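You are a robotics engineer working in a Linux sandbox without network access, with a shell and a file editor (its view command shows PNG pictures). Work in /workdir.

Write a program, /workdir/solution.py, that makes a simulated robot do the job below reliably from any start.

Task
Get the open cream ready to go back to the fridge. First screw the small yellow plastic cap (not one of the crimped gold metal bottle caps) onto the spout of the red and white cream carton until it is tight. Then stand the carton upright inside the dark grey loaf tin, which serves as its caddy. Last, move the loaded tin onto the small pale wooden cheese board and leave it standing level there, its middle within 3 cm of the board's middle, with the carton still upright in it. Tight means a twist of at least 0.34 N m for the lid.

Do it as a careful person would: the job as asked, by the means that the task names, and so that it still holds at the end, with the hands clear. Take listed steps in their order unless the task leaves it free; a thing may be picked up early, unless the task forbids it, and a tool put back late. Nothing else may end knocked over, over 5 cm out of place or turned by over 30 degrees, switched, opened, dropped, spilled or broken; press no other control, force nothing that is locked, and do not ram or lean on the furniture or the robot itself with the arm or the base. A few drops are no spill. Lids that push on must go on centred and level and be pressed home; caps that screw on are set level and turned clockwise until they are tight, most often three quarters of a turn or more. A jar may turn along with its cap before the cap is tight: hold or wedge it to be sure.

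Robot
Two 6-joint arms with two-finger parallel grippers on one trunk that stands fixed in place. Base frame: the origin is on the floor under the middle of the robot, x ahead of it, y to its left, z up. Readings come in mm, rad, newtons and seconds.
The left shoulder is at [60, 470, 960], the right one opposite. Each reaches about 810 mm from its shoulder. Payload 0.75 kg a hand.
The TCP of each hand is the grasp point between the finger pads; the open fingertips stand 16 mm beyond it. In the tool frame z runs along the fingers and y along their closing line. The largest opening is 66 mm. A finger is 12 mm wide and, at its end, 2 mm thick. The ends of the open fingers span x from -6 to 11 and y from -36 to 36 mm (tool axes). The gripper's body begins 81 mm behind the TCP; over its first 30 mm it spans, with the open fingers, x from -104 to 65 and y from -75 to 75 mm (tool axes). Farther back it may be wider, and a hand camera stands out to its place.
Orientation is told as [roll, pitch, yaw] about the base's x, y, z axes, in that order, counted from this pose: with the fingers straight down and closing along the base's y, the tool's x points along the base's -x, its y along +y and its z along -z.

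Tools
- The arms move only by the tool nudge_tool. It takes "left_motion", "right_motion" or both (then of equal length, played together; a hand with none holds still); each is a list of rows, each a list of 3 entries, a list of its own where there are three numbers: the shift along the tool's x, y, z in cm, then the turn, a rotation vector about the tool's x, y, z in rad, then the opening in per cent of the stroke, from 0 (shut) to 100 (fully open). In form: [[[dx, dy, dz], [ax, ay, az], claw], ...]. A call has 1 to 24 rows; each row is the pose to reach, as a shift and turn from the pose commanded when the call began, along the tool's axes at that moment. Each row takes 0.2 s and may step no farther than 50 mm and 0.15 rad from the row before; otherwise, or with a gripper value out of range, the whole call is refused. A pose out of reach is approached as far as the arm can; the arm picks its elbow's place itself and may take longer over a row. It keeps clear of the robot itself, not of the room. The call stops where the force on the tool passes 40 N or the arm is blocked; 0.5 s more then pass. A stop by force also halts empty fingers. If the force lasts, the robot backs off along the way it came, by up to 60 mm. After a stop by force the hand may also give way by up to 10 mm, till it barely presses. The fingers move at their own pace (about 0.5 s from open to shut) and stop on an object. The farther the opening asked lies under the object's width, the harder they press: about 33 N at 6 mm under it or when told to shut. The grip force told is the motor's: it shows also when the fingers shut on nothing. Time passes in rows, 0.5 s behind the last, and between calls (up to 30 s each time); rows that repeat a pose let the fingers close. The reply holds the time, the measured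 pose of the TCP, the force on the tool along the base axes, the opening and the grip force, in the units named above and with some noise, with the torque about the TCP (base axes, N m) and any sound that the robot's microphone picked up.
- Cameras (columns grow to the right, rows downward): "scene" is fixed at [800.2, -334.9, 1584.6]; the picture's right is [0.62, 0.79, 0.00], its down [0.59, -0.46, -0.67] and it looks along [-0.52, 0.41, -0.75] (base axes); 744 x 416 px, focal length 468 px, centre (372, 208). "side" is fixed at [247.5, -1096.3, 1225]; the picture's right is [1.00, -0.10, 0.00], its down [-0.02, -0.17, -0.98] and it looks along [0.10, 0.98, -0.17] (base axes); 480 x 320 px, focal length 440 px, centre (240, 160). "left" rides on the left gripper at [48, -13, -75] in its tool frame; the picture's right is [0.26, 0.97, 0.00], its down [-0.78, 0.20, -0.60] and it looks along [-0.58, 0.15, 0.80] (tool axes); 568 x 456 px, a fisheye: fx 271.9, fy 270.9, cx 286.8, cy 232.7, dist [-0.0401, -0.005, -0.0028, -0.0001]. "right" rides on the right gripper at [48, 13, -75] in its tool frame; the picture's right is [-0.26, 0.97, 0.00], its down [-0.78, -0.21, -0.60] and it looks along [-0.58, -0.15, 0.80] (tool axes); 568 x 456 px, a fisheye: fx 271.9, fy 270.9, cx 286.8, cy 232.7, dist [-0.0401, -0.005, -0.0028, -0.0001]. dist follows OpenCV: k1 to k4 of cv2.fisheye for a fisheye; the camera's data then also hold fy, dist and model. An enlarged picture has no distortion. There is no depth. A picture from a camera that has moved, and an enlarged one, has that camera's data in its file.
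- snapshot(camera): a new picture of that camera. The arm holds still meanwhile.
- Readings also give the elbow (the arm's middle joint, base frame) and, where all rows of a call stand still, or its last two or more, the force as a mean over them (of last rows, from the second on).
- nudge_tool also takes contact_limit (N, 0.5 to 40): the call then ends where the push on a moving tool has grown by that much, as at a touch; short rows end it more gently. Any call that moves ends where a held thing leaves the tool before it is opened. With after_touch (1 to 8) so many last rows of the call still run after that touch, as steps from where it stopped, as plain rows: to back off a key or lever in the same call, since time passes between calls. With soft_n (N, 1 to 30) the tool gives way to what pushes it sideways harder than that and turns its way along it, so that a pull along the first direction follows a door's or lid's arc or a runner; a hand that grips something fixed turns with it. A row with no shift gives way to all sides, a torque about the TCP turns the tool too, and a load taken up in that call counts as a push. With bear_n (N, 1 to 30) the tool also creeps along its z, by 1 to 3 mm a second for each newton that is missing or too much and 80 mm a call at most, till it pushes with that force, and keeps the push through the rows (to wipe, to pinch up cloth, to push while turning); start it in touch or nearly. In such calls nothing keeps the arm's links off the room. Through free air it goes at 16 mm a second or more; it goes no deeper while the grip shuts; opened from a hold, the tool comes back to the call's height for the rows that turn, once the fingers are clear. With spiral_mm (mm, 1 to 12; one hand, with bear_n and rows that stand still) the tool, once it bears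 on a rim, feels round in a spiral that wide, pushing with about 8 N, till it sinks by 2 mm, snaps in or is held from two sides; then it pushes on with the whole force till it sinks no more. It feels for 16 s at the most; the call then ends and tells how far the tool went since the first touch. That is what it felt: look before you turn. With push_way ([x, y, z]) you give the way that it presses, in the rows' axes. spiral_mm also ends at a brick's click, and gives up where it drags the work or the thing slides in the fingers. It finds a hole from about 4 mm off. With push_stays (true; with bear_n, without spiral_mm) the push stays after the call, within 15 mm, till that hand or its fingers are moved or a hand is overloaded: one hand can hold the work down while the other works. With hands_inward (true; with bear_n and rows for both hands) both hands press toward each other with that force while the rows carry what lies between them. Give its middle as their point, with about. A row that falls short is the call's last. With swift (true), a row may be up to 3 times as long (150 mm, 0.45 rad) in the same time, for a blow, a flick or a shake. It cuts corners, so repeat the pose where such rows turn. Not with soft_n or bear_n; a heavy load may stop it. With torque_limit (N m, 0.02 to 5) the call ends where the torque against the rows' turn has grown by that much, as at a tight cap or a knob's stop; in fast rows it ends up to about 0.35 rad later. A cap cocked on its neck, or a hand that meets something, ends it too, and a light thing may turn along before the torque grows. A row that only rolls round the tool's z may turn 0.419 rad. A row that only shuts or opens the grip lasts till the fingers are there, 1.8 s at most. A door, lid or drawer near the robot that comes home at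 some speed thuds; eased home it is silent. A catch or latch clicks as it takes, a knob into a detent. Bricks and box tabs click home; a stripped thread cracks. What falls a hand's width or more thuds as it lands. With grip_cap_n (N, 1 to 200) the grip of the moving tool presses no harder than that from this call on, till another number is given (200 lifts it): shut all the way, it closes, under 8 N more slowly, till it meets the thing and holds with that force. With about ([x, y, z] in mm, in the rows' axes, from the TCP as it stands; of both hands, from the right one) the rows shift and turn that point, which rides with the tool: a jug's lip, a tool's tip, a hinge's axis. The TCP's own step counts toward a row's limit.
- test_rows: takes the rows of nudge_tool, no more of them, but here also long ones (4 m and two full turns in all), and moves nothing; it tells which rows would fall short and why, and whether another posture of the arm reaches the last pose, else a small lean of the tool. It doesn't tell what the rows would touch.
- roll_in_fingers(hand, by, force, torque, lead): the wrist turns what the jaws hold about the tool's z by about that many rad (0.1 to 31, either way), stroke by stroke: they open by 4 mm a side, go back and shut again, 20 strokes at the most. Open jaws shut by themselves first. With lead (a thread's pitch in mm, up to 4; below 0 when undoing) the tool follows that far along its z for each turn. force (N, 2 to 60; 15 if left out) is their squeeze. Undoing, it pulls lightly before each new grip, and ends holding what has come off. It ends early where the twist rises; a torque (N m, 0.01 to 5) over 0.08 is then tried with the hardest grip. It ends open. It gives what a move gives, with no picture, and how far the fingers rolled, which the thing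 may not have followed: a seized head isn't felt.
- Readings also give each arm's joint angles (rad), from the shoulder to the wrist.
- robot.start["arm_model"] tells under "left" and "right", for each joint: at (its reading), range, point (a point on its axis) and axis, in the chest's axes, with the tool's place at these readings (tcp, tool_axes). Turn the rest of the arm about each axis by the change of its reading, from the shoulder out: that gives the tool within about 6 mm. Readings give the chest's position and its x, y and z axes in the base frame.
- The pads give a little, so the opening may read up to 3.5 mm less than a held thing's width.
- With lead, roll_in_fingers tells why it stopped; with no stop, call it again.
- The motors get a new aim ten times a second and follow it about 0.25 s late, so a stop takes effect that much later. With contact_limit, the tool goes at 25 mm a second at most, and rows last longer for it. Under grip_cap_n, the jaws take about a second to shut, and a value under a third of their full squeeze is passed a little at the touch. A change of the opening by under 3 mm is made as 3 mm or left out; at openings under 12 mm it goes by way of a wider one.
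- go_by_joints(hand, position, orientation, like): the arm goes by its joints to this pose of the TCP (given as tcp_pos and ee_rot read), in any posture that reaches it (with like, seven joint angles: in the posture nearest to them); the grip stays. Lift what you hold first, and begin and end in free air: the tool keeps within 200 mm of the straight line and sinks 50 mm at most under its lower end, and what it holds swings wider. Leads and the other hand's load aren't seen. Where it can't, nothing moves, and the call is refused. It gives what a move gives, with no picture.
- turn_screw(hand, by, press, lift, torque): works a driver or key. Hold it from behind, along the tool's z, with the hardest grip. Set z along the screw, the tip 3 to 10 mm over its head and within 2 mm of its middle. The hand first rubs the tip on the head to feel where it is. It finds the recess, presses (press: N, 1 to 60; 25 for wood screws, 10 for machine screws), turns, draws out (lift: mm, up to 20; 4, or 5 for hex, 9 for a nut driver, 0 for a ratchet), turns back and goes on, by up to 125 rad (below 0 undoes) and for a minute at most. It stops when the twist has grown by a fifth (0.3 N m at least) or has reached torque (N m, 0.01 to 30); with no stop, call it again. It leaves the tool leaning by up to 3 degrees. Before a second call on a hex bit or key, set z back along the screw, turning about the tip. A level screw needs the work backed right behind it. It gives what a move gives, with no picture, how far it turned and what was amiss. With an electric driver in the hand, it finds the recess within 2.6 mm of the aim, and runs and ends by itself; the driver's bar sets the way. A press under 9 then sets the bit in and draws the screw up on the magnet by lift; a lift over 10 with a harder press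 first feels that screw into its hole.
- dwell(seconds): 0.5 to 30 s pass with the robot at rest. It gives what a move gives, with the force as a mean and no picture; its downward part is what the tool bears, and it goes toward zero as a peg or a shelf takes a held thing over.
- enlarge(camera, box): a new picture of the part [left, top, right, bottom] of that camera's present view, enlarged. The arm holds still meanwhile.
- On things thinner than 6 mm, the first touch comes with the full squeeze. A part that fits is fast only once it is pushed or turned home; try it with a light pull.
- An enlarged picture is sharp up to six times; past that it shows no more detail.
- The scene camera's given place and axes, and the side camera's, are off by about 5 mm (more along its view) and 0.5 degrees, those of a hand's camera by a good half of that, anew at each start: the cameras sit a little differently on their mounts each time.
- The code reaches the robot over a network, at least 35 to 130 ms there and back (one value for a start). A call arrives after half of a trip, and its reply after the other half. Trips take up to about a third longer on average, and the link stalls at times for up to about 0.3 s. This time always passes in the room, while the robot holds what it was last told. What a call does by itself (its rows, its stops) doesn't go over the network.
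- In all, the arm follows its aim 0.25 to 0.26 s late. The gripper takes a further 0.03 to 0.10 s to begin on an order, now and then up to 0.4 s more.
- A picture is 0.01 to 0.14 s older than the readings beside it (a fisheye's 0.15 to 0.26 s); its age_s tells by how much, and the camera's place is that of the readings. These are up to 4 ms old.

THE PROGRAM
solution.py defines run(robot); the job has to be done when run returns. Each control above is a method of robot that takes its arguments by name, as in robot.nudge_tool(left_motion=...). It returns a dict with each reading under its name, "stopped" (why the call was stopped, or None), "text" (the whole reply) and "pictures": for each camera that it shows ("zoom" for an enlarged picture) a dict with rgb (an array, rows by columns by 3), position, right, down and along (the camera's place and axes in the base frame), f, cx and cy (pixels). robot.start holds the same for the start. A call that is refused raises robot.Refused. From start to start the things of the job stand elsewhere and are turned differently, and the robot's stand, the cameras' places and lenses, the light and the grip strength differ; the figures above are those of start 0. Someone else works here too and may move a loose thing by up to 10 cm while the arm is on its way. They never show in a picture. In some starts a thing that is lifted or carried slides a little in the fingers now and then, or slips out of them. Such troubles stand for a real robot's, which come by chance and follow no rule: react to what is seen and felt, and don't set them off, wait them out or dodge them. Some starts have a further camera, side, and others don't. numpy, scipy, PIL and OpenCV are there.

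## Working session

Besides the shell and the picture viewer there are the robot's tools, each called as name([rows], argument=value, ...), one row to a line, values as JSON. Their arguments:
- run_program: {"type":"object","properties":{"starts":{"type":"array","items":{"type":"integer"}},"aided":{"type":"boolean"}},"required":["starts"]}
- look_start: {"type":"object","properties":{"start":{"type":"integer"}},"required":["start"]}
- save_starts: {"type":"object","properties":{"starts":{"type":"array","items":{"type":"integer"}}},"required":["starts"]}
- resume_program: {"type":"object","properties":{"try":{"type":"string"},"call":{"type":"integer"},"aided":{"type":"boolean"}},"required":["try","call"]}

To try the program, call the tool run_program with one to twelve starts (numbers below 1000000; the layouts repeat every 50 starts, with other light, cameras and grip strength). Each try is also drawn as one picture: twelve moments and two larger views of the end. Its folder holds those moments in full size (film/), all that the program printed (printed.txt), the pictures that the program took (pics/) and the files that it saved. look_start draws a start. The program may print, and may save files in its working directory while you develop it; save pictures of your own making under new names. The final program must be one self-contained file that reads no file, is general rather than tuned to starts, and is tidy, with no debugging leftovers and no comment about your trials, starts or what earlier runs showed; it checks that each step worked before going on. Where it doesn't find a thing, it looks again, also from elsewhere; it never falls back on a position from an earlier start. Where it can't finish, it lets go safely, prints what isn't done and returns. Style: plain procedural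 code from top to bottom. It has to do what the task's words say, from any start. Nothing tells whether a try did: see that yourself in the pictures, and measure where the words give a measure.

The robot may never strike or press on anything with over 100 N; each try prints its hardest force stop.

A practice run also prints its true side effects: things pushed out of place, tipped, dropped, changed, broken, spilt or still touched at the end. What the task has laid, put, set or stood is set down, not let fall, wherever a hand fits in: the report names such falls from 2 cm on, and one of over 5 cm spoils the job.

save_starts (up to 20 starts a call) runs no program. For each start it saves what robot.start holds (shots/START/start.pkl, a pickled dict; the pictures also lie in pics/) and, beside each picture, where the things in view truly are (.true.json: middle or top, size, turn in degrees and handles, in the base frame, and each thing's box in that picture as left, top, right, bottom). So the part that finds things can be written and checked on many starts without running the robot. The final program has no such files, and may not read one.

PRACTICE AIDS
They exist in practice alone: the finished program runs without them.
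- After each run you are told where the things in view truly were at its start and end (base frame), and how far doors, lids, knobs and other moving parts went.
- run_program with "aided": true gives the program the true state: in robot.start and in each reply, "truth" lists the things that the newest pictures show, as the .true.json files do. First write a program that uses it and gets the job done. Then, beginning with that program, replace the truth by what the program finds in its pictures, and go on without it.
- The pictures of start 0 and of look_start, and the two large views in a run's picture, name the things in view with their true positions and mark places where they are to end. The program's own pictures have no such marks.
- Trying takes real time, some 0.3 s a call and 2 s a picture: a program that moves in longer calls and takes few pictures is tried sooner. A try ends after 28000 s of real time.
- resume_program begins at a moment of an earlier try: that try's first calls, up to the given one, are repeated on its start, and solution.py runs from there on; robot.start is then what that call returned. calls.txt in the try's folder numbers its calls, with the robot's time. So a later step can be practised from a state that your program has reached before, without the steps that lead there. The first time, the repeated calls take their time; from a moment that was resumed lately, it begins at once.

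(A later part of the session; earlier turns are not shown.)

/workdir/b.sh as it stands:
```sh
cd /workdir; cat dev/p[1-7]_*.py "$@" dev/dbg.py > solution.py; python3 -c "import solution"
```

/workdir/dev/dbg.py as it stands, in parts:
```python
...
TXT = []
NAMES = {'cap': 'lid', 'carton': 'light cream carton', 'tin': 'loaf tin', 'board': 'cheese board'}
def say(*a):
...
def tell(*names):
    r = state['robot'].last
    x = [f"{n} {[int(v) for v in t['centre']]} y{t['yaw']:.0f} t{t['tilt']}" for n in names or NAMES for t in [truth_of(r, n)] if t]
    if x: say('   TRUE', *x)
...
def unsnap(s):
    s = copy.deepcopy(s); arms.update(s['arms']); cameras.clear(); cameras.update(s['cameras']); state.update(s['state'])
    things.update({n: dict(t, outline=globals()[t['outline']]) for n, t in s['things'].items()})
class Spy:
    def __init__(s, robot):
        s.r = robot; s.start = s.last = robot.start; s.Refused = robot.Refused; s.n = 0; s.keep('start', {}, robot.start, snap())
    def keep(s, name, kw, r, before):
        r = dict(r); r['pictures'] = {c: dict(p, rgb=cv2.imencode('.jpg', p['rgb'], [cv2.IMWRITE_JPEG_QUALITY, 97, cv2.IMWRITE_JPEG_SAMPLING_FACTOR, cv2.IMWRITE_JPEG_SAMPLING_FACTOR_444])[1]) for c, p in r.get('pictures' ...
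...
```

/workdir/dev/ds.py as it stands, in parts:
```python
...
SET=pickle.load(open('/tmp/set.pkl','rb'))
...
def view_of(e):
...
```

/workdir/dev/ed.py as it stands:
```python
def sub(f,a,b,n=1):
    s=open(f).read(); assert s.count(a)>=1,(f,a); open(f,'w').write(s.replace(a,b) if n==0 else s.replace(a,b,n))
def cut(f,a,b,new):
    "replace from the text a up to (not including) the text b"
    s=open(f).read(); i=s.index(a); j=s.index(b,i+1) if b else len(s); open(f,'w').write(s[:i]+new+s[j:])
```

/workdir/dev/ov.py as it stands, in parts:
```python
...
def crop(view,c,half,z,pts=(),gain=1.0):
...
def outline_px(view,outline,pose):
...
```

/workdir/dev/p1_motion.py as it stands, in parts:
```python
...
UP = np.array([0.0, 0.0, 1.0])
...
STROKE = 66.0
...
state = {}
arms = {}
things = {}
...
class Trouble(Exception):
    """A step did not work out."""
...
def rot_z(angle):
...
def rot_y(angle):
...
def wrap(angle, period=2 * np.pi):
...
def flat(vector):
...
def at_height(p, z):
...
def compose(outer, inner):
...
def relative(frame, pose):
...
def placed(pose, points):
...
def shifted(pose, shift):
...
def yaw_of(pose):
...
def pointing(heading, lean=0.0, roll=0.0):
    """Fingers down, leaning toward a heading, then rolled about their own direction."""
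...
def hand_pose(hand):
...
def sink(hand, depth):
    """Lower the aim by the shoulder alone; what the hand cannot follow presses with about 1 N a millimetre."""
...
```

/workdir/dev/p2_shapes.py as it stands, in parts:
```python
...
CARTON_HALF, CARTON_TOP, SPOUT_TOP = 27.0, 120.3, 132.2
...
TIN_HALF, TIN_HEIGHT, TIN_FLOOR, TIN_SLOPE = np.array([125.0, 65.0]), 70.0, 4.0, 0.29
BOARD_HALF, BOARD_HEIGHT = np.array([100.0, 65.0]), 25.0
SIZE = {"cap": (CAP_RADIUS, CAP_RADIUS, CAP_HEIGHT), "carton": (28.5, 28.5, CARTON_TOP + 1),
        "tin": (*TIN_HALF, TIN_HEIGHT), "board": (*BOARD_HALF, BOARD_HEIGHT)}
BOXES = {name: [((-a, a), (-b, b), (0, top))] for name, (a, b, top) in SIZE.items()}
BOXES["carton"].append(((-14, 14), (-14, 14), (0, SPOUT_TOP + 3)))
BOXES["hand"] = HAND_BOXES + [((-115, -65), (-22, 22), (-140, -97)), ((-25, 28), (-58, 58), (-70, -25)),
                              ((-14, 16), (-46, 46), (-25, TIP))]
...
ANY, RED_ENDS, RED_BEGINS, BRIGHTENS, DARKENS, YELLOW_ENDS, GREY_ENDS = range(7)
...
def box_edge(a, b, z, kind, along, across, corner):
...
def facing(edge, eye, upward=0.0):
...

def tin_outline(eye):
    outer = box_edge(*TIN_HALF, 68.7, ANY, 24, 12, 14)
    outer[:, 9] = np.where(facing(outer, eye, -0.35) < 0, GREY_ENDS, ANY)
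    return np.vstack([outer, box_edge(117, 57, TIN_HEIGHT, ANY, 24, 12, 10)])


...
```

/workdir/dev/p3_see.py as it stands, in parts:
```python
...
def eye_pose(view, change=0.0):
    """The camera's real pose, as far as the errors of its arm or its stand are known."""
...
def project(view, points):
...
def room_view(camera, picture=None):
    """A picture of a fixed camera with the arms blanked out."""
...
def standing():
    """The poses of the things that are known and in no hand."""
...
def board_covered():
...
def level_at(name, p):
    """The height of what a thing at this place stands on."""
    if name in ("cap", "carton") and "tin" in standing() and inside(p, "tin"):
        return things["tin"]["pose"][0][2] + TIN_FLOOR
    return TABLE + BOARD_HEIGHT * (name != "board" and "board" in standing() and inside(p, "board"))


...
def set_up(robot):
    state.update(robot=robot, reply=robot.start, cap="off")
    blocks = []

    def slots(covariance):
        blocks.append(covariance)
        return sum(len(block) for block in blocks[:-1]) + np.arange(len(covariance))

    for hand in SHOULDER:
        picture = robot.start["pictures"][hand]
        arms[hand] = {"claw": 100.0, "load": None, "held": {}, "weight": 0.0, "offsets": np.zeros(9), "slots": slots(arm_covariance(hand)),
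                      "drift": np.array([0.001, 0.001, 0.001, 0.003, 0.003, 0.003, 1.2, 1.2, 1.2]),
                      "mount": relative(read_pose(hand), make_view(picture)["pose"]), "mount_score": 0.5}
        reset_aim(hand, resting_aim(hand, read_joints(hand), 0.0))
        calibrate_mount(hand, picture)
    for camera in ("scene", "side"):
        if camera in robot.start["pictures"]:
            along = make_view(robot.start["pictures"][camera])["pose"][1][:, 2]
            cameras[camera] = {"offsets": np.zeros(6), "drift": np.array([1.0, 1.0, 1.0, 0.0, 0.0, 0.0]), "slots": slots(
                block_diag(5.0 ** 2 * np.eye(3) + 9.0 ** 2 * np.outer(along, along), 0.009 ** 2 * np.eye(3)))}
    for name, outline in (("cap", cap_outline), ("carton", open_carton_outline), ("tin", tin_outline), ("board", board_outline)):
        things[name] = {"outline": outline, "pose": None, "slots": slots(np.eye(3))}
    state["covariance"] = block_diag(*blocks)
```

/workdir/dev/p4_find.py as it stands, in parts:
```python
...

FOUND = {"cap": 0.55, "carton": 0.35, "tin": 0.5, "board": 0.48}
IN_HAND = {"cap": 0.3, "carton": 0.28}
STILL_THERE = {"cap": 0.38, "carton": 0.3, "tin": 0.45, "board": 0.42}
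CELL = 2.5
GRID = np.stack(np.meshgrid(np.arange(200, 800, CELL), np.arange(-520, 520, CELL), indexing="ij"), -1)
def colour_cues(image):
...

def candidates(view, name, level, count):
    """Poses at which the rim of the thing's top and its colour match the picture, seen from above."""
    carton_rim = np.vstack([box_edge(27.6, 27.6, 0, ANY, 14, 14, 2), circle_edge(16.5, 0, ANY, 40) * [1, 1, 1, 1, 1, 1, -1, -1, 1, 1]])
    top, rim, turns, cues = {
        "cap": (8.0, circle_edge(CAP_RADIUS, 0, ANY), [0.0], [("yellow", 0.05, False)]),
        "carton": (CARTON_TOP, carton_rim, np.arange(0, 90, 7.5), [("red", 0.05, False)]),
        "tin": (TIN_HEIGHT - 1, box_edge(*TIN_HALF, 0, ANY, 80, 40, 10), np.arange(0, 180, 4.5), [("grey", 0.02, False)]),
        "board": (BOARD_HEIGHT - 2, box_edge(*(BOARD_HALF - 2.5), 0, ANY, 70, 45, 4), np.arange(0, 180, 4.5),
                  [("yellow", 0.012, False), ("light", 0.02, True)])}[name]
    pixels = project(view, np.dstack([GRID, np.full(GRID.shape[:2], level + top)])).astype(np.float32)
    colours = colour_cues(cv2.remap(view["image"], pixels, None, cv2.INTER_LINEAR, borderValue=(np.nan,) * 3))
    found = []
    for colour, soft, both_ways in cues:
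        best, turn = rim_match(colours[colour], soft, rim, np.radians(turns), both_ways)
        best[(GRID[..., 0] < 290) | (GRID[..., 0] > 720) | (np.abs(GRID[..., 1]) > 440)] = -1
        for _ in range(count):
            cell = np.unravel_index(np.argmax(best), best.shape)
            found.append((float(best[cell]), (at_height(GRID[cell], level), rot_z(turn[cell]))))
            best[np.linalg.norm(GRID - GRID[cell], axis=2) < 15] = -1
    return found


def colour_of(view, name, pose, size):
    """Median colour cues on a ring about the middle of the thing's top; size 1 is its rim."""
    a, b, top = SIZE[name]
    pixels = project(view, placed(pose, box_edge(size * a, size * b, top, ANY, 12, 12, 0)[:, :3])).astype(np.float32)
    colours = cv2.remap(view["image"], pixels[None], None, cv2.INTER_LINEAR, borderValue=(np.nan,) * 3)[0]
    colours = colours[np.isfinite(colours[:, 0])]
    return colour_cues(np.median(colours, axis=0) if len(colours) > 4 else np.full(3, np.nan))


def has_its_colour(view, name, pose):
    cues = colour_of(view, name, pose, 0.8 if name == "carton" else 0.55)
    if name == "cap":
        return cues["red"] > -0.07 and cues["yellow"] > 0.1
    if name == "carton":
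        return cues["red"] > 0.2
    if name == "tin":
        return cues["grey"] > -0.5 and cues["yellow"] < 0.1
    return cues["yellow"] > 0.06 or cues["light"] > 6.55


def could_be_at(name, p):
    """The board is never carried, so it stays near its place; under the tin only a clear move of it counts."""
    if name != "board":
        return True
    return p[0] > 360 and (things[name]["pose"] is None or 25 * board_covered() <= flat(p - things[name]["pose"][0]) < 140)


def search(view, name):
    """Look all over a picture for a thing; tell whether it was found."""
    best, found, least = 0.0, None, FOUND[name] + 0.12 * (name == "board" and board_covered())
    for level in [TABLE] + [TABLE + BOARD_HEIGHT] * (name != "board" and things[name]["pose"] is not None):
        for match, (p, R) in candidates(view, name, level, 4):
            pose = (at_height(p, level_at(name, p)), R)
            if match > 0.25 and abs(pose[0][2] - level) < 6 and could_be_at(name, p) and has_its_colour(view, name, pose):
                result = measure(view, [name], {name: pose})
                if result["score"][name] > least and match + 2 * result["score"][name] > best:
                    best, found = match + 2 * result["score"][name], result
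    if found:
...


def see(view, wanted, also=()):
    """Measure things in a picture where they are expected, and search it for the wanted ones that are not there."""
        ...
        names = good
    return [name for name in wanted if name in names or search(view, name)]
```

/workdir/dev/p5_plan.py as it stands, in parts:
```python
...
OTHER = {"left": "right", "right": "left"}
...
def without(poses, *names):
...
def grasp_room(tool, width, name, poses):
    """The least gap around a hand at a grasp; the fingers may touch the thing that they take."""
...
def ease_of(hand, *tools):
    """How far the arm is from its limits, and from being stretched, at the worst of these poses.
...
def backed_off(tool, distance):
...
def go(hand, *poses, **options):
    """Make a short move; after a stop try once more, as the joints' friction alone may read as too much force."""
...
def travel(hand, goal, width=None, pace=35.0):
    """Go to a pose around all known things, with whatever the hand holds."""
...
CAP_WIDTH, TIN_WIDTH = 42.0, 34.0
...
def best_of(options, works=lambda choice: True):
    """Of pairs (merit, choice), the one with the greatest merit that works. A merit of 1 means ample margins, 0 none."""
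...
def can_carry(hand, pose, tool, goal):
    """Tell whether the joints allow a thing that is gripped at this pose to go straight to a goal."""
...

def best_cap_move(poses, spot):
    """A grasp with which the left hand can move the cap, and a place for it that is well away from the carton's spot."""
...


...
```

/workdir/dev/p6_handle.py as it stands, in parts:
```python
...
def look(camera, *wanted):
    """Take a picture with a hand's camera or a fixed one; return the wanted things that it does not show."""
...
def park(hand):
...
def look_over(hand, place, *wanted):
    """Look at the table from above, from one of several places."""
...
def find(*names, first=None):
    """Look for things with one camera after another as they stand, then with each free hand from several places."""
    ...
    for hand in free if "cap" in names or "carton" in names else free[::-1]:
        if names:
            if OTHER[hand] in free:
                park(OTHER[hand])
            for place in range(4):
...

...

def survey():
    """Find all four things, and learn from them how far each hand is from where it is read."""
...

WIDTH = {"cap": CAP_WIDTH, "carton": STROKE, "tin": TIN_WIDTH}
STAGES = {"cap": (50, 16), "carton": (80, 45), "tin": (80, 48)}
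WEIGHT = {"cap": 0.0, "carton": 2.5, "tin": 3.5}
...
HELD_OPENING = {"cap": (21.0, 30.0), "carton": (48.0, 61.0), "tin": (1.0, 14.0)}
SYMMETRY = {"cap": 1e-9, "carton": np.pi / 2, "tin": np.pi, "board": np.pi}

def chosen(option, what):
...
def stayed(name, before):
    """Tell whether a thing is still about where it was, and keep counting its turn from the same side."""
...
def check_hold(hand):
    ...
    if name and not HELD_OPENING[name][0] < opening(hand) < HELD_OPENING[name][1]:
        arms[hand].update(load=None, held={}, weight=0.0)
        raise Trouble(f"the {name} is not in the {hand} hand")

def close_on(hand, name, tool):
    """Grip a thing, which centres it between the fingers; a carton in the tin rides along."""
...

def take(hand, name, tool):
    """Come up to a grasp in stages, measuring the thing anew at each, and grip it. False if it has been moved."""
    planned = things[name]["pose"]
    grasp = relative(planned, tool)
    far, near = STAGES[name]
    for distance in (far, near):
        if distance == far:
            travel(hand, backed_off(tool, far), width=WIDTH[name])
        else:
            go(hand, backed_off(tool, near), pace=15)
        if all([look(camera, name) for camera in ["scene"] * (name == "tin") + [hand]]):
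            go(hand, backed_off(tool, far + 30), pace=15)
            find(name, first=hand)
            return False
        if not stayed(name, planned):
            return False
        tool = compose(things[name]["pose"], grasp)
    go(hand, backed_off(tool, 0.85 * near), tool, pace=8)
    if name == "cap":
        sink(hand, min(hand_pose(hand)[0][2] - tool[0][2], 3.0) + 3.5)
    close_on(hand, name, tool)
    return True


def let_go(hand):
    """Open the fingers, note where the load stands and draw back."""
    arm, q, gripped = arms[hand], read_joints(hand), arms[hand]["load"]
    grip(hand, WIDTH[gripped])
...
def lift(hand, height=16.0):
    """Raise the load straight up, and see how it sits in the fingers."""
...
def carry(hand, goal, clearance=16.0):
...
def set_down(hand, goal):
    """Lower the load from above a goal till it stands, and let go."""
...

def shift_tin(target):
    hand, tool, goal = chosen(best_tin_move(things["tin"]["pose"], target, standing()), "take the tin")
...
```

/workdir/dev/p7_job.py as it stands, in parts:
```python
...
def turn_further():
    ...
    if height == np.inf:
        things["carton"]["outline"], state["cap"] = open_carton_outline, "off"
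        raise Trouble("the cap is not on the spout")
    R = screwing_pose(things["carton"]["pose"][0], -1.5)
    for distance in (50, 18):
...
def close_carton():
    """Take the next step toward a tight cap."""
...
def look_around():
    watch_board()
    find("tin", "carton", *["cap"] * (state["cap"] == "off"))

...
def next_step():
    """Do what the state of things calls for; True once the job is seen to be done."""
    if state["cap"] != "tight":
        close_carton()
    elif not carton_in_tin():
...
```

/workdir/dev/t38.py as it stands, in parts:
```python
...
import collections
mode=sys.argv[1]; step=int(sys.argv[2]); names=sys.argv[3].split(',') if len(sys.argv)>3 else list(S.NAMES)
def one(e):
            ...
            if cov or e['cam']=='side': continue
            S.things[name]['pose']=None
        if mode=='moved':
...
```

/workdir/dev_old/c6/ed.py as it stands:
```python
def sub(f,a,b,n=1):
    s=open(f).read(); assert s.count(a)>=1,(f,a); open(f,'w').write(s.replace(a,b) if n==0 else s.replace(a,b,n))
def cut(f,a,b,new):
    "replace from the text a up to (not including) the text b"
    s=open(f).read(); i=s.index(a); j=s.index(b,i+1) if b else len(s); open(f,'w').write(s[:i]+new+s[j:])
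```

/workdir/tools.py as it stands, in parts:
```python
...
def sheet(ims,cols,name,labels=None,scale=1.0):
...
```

View /workdir/v/a.jpg

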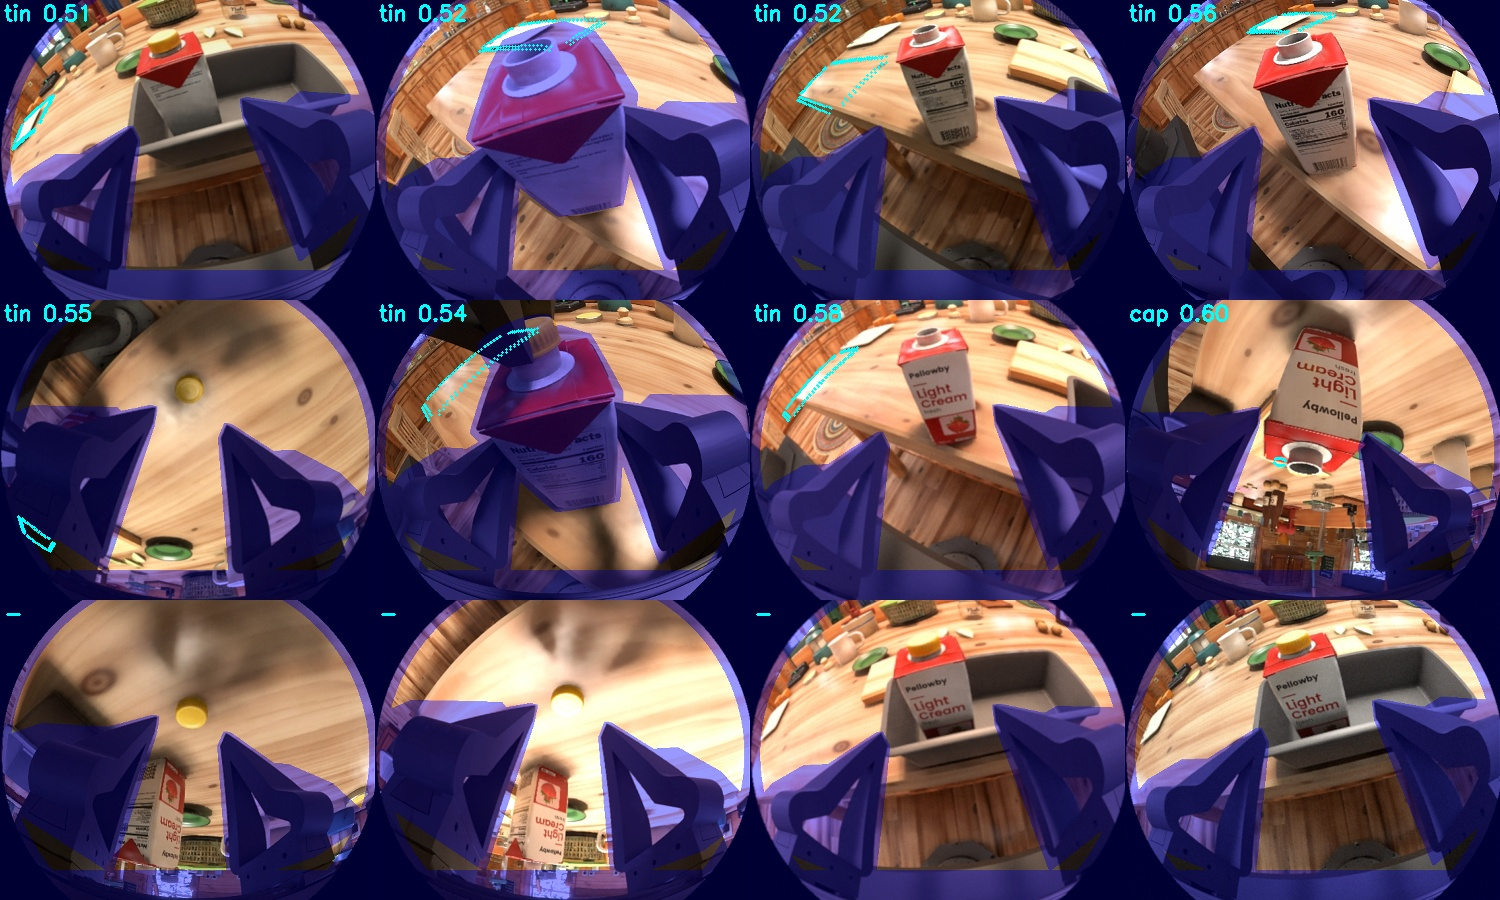

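```bash
cd /workdir/dev; cat > /tmp/e1.py <<'E'
import sys; sys.path.insert(0,'.')
from ed import *
cut('p4_find.py','def could_be_at','def search','')
sub('p4_find.py',' and could_be_at(name, p) and',' and')
sub('p4_find.py','''        best[(GRID[..., 0] < 290) | (GRID[..., 0] > 720) | (np.abs(GRID[..., 1]) > 440)] = -1
''','''        best[~worth_searching(view, name, level + top)] = -1
''')
sub('p4_find.py','''def candidates(''','''def worth_searching(view, name, top):
    """The places on the table that this picture shows steeply enough and to which the thing may have got.

    Unless it is lost, it has at most been pushed aside; of the board under the tin only a clear move counts."""
    eye = eye_pose(view)[0]
    places = (np.linalg.norm(GRID - eye[:2], axis=2) < 2.6 * (eye[2] - top)) & (np.abs(GRID[..., 1]) < 440)
    places &= (GRID[..., 0] > (360 if name == "board" else 290)) & (GRID[..., 0] < 720)
    if name not in state["lost"]:
        distance = np.linalg.norm(GRID - things[name]["pose"][0][:2], axis=2)
        places &= (distance < 140) & (distance >= 25 * (name == "board" and board_covered()))
    return places


def candidates(''')
sub('p4_find.py','''    return [name for name in wanted if name in names or search(view, name)]''','''    seen = [name for name in wanted if name in names or search(view, name)]
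    state["lost"] -= set(seen)
    return seen''')
sub('p3_see.py','state.update(robot=robot, reply=robot.start, cap="off")','state.update(robot=robot, reply=robot.start, cap="off", lost=set(SIZE))')
sub('p6_handle.py','''    if names:
        raise Trouble(f"the {names[0]} was not found")''','''    if names:
        state["lost"] |= set(names)
        raise Trouble(f"the {names[0]} was not found")''')
sub('p6_handle.py','''        arms[hand].update(load=None, held={}, weight=0.0)
        raise''','''        state["lost"] |= set(arms[hand]["held"])
        arms[hand].update(load=None, held={}, weight=0.0)
        raise''')
sub('p7_job.py','''        things["carton"]["outline"], state["cap"] = open_carton_outline, "off"
        raise''','''        things["carton"]["outline"], state["cap"] = open_carton_outline, "off"
        state["lost"].add("cap")
        raise''')
sub('dbg.py',"state.update(s['state'])","state['lost'] = {n for n, t in s['things'].items() if t['pose'] is None}; state.update(s['state'])")
sub('t38.py',"S.things[name]['pose']=None","S.things[name]['pose']=None; S.state['lost'].add(name)")
E
python3 /tmp/e1.py; cd ..; sh b.sh; cd dev; (timeout 3000 python3 t38.py unknown 4 > /tmp/r_unknown.txt 2>&1; timeout 3000 python3 t38.py moved 5 > /tmp/r_moved.txt 2>&1 ) & sleep 570; cat /tmp/r_unknown.txt | cut -c1-400
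```

```text
('board', 'hand') n 283 in view 283 found 105 wrong [('23_0', 18, 33), ('23_11', 62, 96), ('23_5', 78, 48), ('26_12', 52, 41), ('26_15', 98, 134), ('26_2', 42, 55), ('26_3', 32, 49), ('30_12', 51, 43), ('30_12', 105, 49), ('30_12', 115, 66), ('30_17', 78, 66), ('30_18', 84, 22)] 15
('board', 'scene') n 84 in view 84 found 78 wrong [] 0
('cap', 'hand') n 115 in view 115 found 53 wrong [('23_13', 12, 399)] 1
('cap', 'scene') n 9 in view 9 found 7 wrong [] 0
('carton', 'hand') n 150 in view 150 found 76 wrong [('26_19', 34, 200), ('30_13', 5, 15)] 2
('carton', 'scene') n 55 in view 55 found 31 wrong [] 0
('tin', 'hand') n 272 in view 272 found 36 wrong [('23_5', 16, 152), ('23_6', 101, 23), ('30_55', 91, 29)] 3
('tin', 'scene') n 67 in view 67 found 50 wrong [] 0
```

```bash
cat /tmp/r_moved.txt | cut -c1-400; cd /workdir/dev; cat > /tmp/e1.py <<'E'
import sys; sys.path.insert(0,'.')
from ed import *
# shapes
sub('p2_shapes.py','''        "tin": (*TIN_HALF, TIN_HEIGHT), "board": (*BOARD_HALF, BOARD_HEIGHT)}''','''        "fallen carton": (CARTON_TOP / 2, 28.5, 2 * CARTON_HALF), "tin": (*TIN_HALF, TIN_HEIGHT), "board": (*BOARD_HALF, BOARD_HEIGHT)}
LYING = (np.array([-CARTON_TOP / 2, 0, CARTON_HALF]), rot_y(np.pi / 2))''')
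sub('p2_shapes.py','''BOXES["hand"] =''','''BOXES["fallen carton"].append(((0, SPOUT_TOP + 3 - CARTON_TOP / 2), (-14, 14), (13, 41)))
BOXES["hand"] =''')
sub('p2_shapes.py','''def tin_outline''','''def fallen_carton_outline(eye):
    top, foot = (box_edge(CARTON_TOP / 2, CARTON_HALF, z, ANY, 24, 12, 2) for z in (2 * CARTON_HALF, 0))
    return np.vstack([top, foot[facing(foot, eye) > 0.2]])


def tin_outline''')
sub('p3_see.py','''    for name, outline in (("cap", cap_outline), ("carton", open_carton_outline), ("tin", tin_outline), ("board", board_outline)):''',
'''    for name, outline in (("cap", cap_outline), ("carton", open_carton_outline), ("tin", tin_outline), ("board", board_outline),
                          ("fallen carton", fallen_carton_outline)):''')
sub('p3_see.py','if name in ("cap", "carton") and "tin" in standing()','if name not in ("tin", "board") and "tin" in standing()')
# finding
sub('p4_find.py','"tin": 0.5, "board": 0.48}','"tin": 0.5, "board": 0.48, "fallen carton": 0.4}')
sub('p4_find.py','"tin": 0.45, "board": 0.42}','"tin": 0.45, "board": 0.42, "fallen carton": 0.35}')
sub('p4_find.py','''("light", 0.02, True)])}[name]''','''("light", 0.02, True)]),
        "fallen carton": (2 * CARTON_HALF, box_edge(CARTON_TOP / 2, CARTON_HALF, 0, ANY, 44, 20, 2), np.arange(0, 180, 6.0),
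                          [("not wood", 0.015, False), ("grey", 0.02, False)])}[name]''')
sub('p4_find.py','''    found = []
    for colour, soft''','''    colours["not wood"] = np.minimum(np.abs(colours["red"] - np.median(colours["red"][np.isfinite(colours["red"])])), 0.25)
    found = []
    for colour, soft''')
sub('p4_find.py','''            found.append((float(best[cell]), (at_height(GRID[cell], level), rot_z(turn[cell]))))''',
'''            found += [(float(best[cell]), (at_height(GRID[cell], level), rot_z(turn[cell] + half)))
                      for half in ((0, np.pi) if name == "fallen carton" else (0,))]''')
sub('p4_find.py','''def has_its_colour(view, name, pose):
''','''def has_its_colour(view, name, pose):
    if name == "fallen carton":
        return any(has_its_colour(view, "cap", (placed(pose, np.array([x, 0, CARTON_HALF - 4])), pose[1])) for x in (66, 71, 76))
''')
sub('p4_find.py','''    state["lost"] -= set(seen)
''','''    if "carton" in set(wanted) & state["lost"] - set(seen) and state["cap"] != "off" and search(view, "fallen carton"):
        things["carton"]["pose"] = None
        seen += ["carton", "fallen carton"]
    state["lost"] -= set(seen)
''')
# planning
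sub('p5_plan.py','''def best_cap_move''','''def best_raising(pose, poses):
    """A hand and its grasp, leaning toward the foot of the fallen carton, with which to stand it up where it lies."""
    options = []
    for hand in arms:
        for lean in (0.4, 0.6, 0.8, 1.0):
            for roll in (0.0, np.pi):
                tool = placed(pose, np.array([12.0, 0.0, CARTON_HALF + 4])), pointing(yaw_of(pose) + np.pi, lean, roll)
                merit = min(ease_of(hand, tool, backed_off(tool, 80), shifted(tool, 65 * UP)) / 0.2,
                            grasp_room(tool, STROKE, "fallen carton", poses) / 10, 1.3)
                for turn in np.radians(np.arange(0, 360, 20)) if merit > 0 else ():
                    goal = (pose[0], pose[1] @ rot_z(turn))
                    end = compose(goal, relative(compose(pose, LYING), tool))
                    options.append((min(merit, ease_of(hand, end, backed_off(end, 80)) / 0.2,
                                        grasp_room(end, STROKE, "carton", without(poses, "fallen carton")) / 10)
                                    - 0.05 * abs(wrap(turn)), (hand, tool, goal)))
    return best_of(options, lambda choice: can_carry(choice[0], compose(pose, LYING), *choice[1:]))


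def best_cap_move''')
# handling
cut('p6_handle.py','def survey','\n\n# -----','''def not_yet_seen():
    return [name for name in ("tin", "board", "carton", "cap") if things[name]["pose"] is None]


def survey():
    """Find all four things, and learn from them how far each hand is from where it is read."""
    for camera in cameras:
        see(room_view(camera), not_yet_seen() if camera == "scene" else [], list(standing()))
    for hand in ("right", "left"):
        park(OTHER[hand])
        for place in range(4):
            look_over(hand, place, *not_yet_seen())
            if np.trace(state["covariance"][np.ix_(arms[hand]["slots"][3:6], arms[hand]["slots"][3:6])]) < np.radians(2.4) ** 2:
                break
    find(*not_yet_seen())
''')
sub('p6_handle.py','WIDTH = {"cap": CAP_WIDTH, "carton": STROKE, "tin": TIN_WIDTH}','WIDTH = {"cap": CAP_WIDTH, "carton": STROKE, "fallen carton": STROKE, "tin": TIN_WIDTH}')
sub('p6_handle.py','"carton": (80, 45), "tin": (80, 48)}','"carton": (80, 45), "fallen carton": (85, 55), "tin": (80, 48)}')
sub('p6_handle.py','"carton": np.pi / 2, "tin": np.pi, "board": np.pi}','"carton": np.pi / 2, "fallen carton": 2 * np.pi, "tin": np.pi}')
cut('p6_handle.py','def take(','def let_go','''def take(hand, name, tool):
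    """Come up to a grasp in stages, measuring the thing anew at each, and grip it. False if it has been moved."""
    planned = things[name]["pose"]
    grasp = relative(planned, tool)
    far, near = STAGES[name]
    travel(hand, backed_off(tool, far), width=WIDTH[name])
    for onward in ([near], [0.85 * near, 0]):
        hidden = all([look(camera, name) for camera in ["scene"] * (name == "tin") + [hand]])
        if hidden:
            go(hand, backed_off(tool, far + 30), pace=15)
            find(name, first=hand)
        if not stayed(name, planned):
            return False
        tool = compose(things[name]["pose"], grasp)
        if hidden:
            travel(hand, backed_off(tool, far), width=WIDTH[name])
        go(hand, *(backed_off(tool, distance) for distance in onward), pace=15 if onward[-1] else 8)
    if name == "cap":
        sink(hand, min(hand_pose(hand)[0][2] - tool[0][2], 3.0) + 3.5)
    if name == "fallen carton":
        things["carton"]["pose"], things[name]["pose"], name = compose(things[name]["pose"], LYING), None, "carton"
        state["lost"].add("fallen carton")
    close_on(hand, name, tool)
    return True


''')
sub('p6_handle.py','''def shift_tin''','''def raise_carton():
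    hand, tool, goal = chosen(best_raising(things["fallen carton"]["pose"], standing()), "stand the carton up again")
    park(OTHER[hand])
    if take(hand, "fallen carton", tool):
        things["carton"]["pose"] = goal
        lift(hand, 65)
        carry(hand, goal)
        set_down(hand, goal)
        find("carton", first=hand)


def shift_tin''')
sub('p7_job.py','''    find("tin", "carton", *["cap"] * (state["cap"] == "off"))''','''    find("tin", "fallen carton" if "fallen carton" in standing() else "carton", *["cap"] * (state["cap"] == "off"))''')
sub('p7_job.py','''    if state["cap"] != "tight":
        close_carton()''','''    if "fallen carton" in standing():
        raise_carton()
    elif state["cap"] != "tight":
        close_carton()''')
sub('dbg.py',"'board': 'cheese board'}","'board': 'cheese board', 'fallen carton': 'light cream carton'}")
sub('dbg.py',"for n in names or NAMES for t","for n in names or list(NAMES)[:4] for t")
sub('dbg.py',"""for n, t in s['things'].items()})
""","""for n, t in s['things'].items()})
    if 'fallen carton' not in s['things']:
        k = len(state['covariance']); state['covariance'] = block_diag(state['covariance'], np.eye(3)); state['lost'].add('fallen carton')
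        things['fallen carton'] = dict(outline=fallen_carton_outline, pose=None, slots=k + np.arange(3))
""")
sub('t38.py',"list(S.NAMES)","list(S.NAMES)[:4]")
E
python3 /tmp/e1.py; cd ..; sh b.sh; cd dev; cat > t40.py <<'E'
from ds import *
ims=[];lab=[]
for e in SET:
    if e['run']=='026_start2' and 81<=e['n']<=102 and e['n']!=82:
        v=view_of(e); name='fallen carton'; c=S.candidates(v,name,860.,4)
        err=[(round(m,2),int(S.flat(p[0]-[405,32,0])),bool(S.has_its_colour(v,name,p))) for m,p in c if S.flat(p[0]-[405,32,0])<30]
        sc=[]; acc=S.accept; S.accept=lambda r:(sc.append(r['score'][name]),acc(r)); ok=S.search(v,name); S.accept=acc
        pose=S.things[name]['pose']; print(e['n'],e['cam'],err[:6],ok and ('%.2f'%sc[0],pose[0],np.degrees(S.yaw_of(pose))))
        ims.append(crop(v,S.project(v,[405,32,890]),100,1.25,outline_px(v,S.fallen_carton_outline,pose) if ok else [])); lab.append(e['n'])
sheet(ims,6,'a.jpg',lab)
E
python3 t40.py
```

```text
81 scene [(0.64, 10, False), (0.64, 10, True), (0.58, 24, False), (0.58, 24, False), (0.77, 11, False), (0.77, 11, True)] ('0.50', array([412.09,  39.09, 860.  ]), np.float64(-66.49974153723572))
83 left [(0.77, 13, False), (0.77, 13, False)] ('0.59', array([419.18, 181.31, 860.  ]), np.float64(-88.99641521161973))
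84 right [(0.6, 10, False), (0.6, 10, False)] False
86 left [(0.79, 8, False), (0.79, 8, False)] ('0.51', array([ 540.38, -170.31,  860.  ]), np.float64(-89.29657372864219))
88 left [] False
90 left [(0.63, 7, False), (0.63, 7, False), (0.58, 25, False), (0.58, 25, False), (0.67, 10, False), (0.67, 10, False)] False
92 left [] ('0.43', array([ 635.87, -183.11,  860.  ]), np.float64(-92.74404156580371))
94 scene [(0.64, 7, False), (0.64, 7, True), (0.59, 28, False), (0.59, 28, False), (0.76, 9, False), (0.76, 9, True)] ('0.53', array([410.84,  37.27, 860.  ]), np.float64(-66.76038029584038))
96 right [(0.47, 7, False), (0.47, 7, True), (0.63, 15, False), (0.63, 15, False)] ('0.72', array([408.22,  38.21, 860.  ]), np.float64(-68.25027393720659))
98 right [] False
100 right [] False
102 right [(0.66, 9, False), (0.66, 9, False), (0.74, 9, False), (0.74, 9, True), (0.7, 23, False), (0.7, 23, False)] ('0.76', array([410.55,  37.14, 860.  ]), np.float64(-67.51581401034616))
```

```bash
cat /tmp/r_moved.txt | cut -c1-400; cd /workdir/dev; cat > /tmp/e1.py <<'E'
import sys; sys.path.insert(0,'.')
from ed import *
cut('p4_find.py','def colour_of','def search','''def colours_at(view, pose, points):
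    """The colour cues at those of a thing's points that are in view."""
    pixels = project(view, placed(pose, points)).astype(np.float32)
    colours = cv2.remap(view["image"], pixels[None], None, cv2.INTER_LINEAR, borderValue=(np.nan,) * 3)[0]
    colours = colours[np.isfinite(colours[:, 0])]
    return colour_cues(colours if len(colours) > 4 else np.full((1, 3), np.nan))


def has_its_colour(view, name, pose):
    a, b, top = SIZE[name]
    if name == "fallen carton":
        face = colours_at(view, pose, np.array([[x, y, top] for x in np.linspace(-56, 56, 15) for y in np.linspace(-22, 22, 7)]))
        cap = colours_at(view, pose, np.array([[x, y, CARTON_HALF + 4] for x in range(66, 79, 3) for y in range(-10, 11, 5)]))
        white, red = np.percentile(face["red"], [30, 95])
        return white < 0.2 and red > white + 0.3 and np.percentile(cap["yellow"], 70) > 0.2
    size = 0.8 if name == "carton" else 0.55
    ring = box_edge(size * a, size * b, top, ANY, 12, 12, 0)[:, :3]
    cues = {cue: np.median(values) for cue, values in colours_at(view, pose, ring).items()}
    if name == "cap":
        return cues["red"] > -0.07 and cues["yellow"] > 0.1
    if name == "carton":
        return cues["red"] > 0.2
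    if name == "tin":
        return cues["grey"] > -0.5 and cues["yellow"] < 0.1
    return cues["yellow"] > 0.06 or cues["light"] > 6.55


''')
E
python3 /tmp/e1.py; cd ..; sh b.sh; cd dev; python3 t40.py
```

```text
81 scene [(0.64, 10, False), (0.64, 10, True), (0.58, 24, False), (0.58, 24, False), (0.77, 11, False), (0.77, 11, False)] ('0.53', array([412.09,  39.28, 860.  ]), np.float64(-66.68448635554387))
83 left [(0.77, 13, False), (0.77, 13, False)] False
84 right [(0.6, 10, False), (0.6, 10, False)] False
86 left [(0.79, 8, False), (0.79, 8, False)] False
88 left [] False
90 left [(0.63, 7, False), (0.63, 7, False), (0.58, 25, False), (0.58, 25, False), (0.67, 10, False), (0.67, 10, False)] False
92 left [] False
94 scene [(0.64, 7, False), (0.64, 7, True), (0.59, 28, False), (0.59, 28, False), (0.76, 9, False), (0.76, 9, True)] ('0.53', array([410.84,  37.27, 860.  ]), np.float64(-66.76038029584038))
96 right [(0.47, 7, False), (0.47, 7, True), (0.63, 15, False), (0.63, 15, False)] ('0.72', array([408.22,  38.21, 860.  ]), np.float64(-68.25027393720659))
98 right [] False
100 right [] False
102 right [(0.66, 9, False), (0.66, 9, True), (0.74, 9, False), (0.74, 9, True), (0.7, 23, False), (0.7, 23, False)] ('0.76', array([410.55,  37.14, 860.  ]), np.float64(-67.51581401034616))
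```

```bash
cd /workdir; ls; wc -l dev/p*.py dev/dbg.py solution.py; cat /tmp/r_moved.txt 2>/dev/null | tail -30; ps aux | grep t38 | head; cat b.sh
```

```text
b.sh
dev
dev_old
pics
runs
shots
solution.py
start0
tools.py
v
   307 dev/p1_motion.py
   149 dev/p2_shapes.py
   338 dev/p3_see.py
   144 dev/p4_find.py
   301 dev/p5_plan.py
   250 dev/p6_handle.py
   313 dev/p7_job.py
     9 dev/pics.py
    79 dev/dbg.py
  1881 solution.py
  3771 total
agent     3082  0.0  0.0   7696  3200 ?        S    04:11   0:00 timeout 3000 python3 t38.py moved 5
agent     3172  0.0  0.0   4320  2640 ?        S    04:18   0:00 grep t38
cd /workdir; cat dev/p[1-7]_*.py "$@" dev/dbg.py > solution.py; python3 -c "import solution"
```

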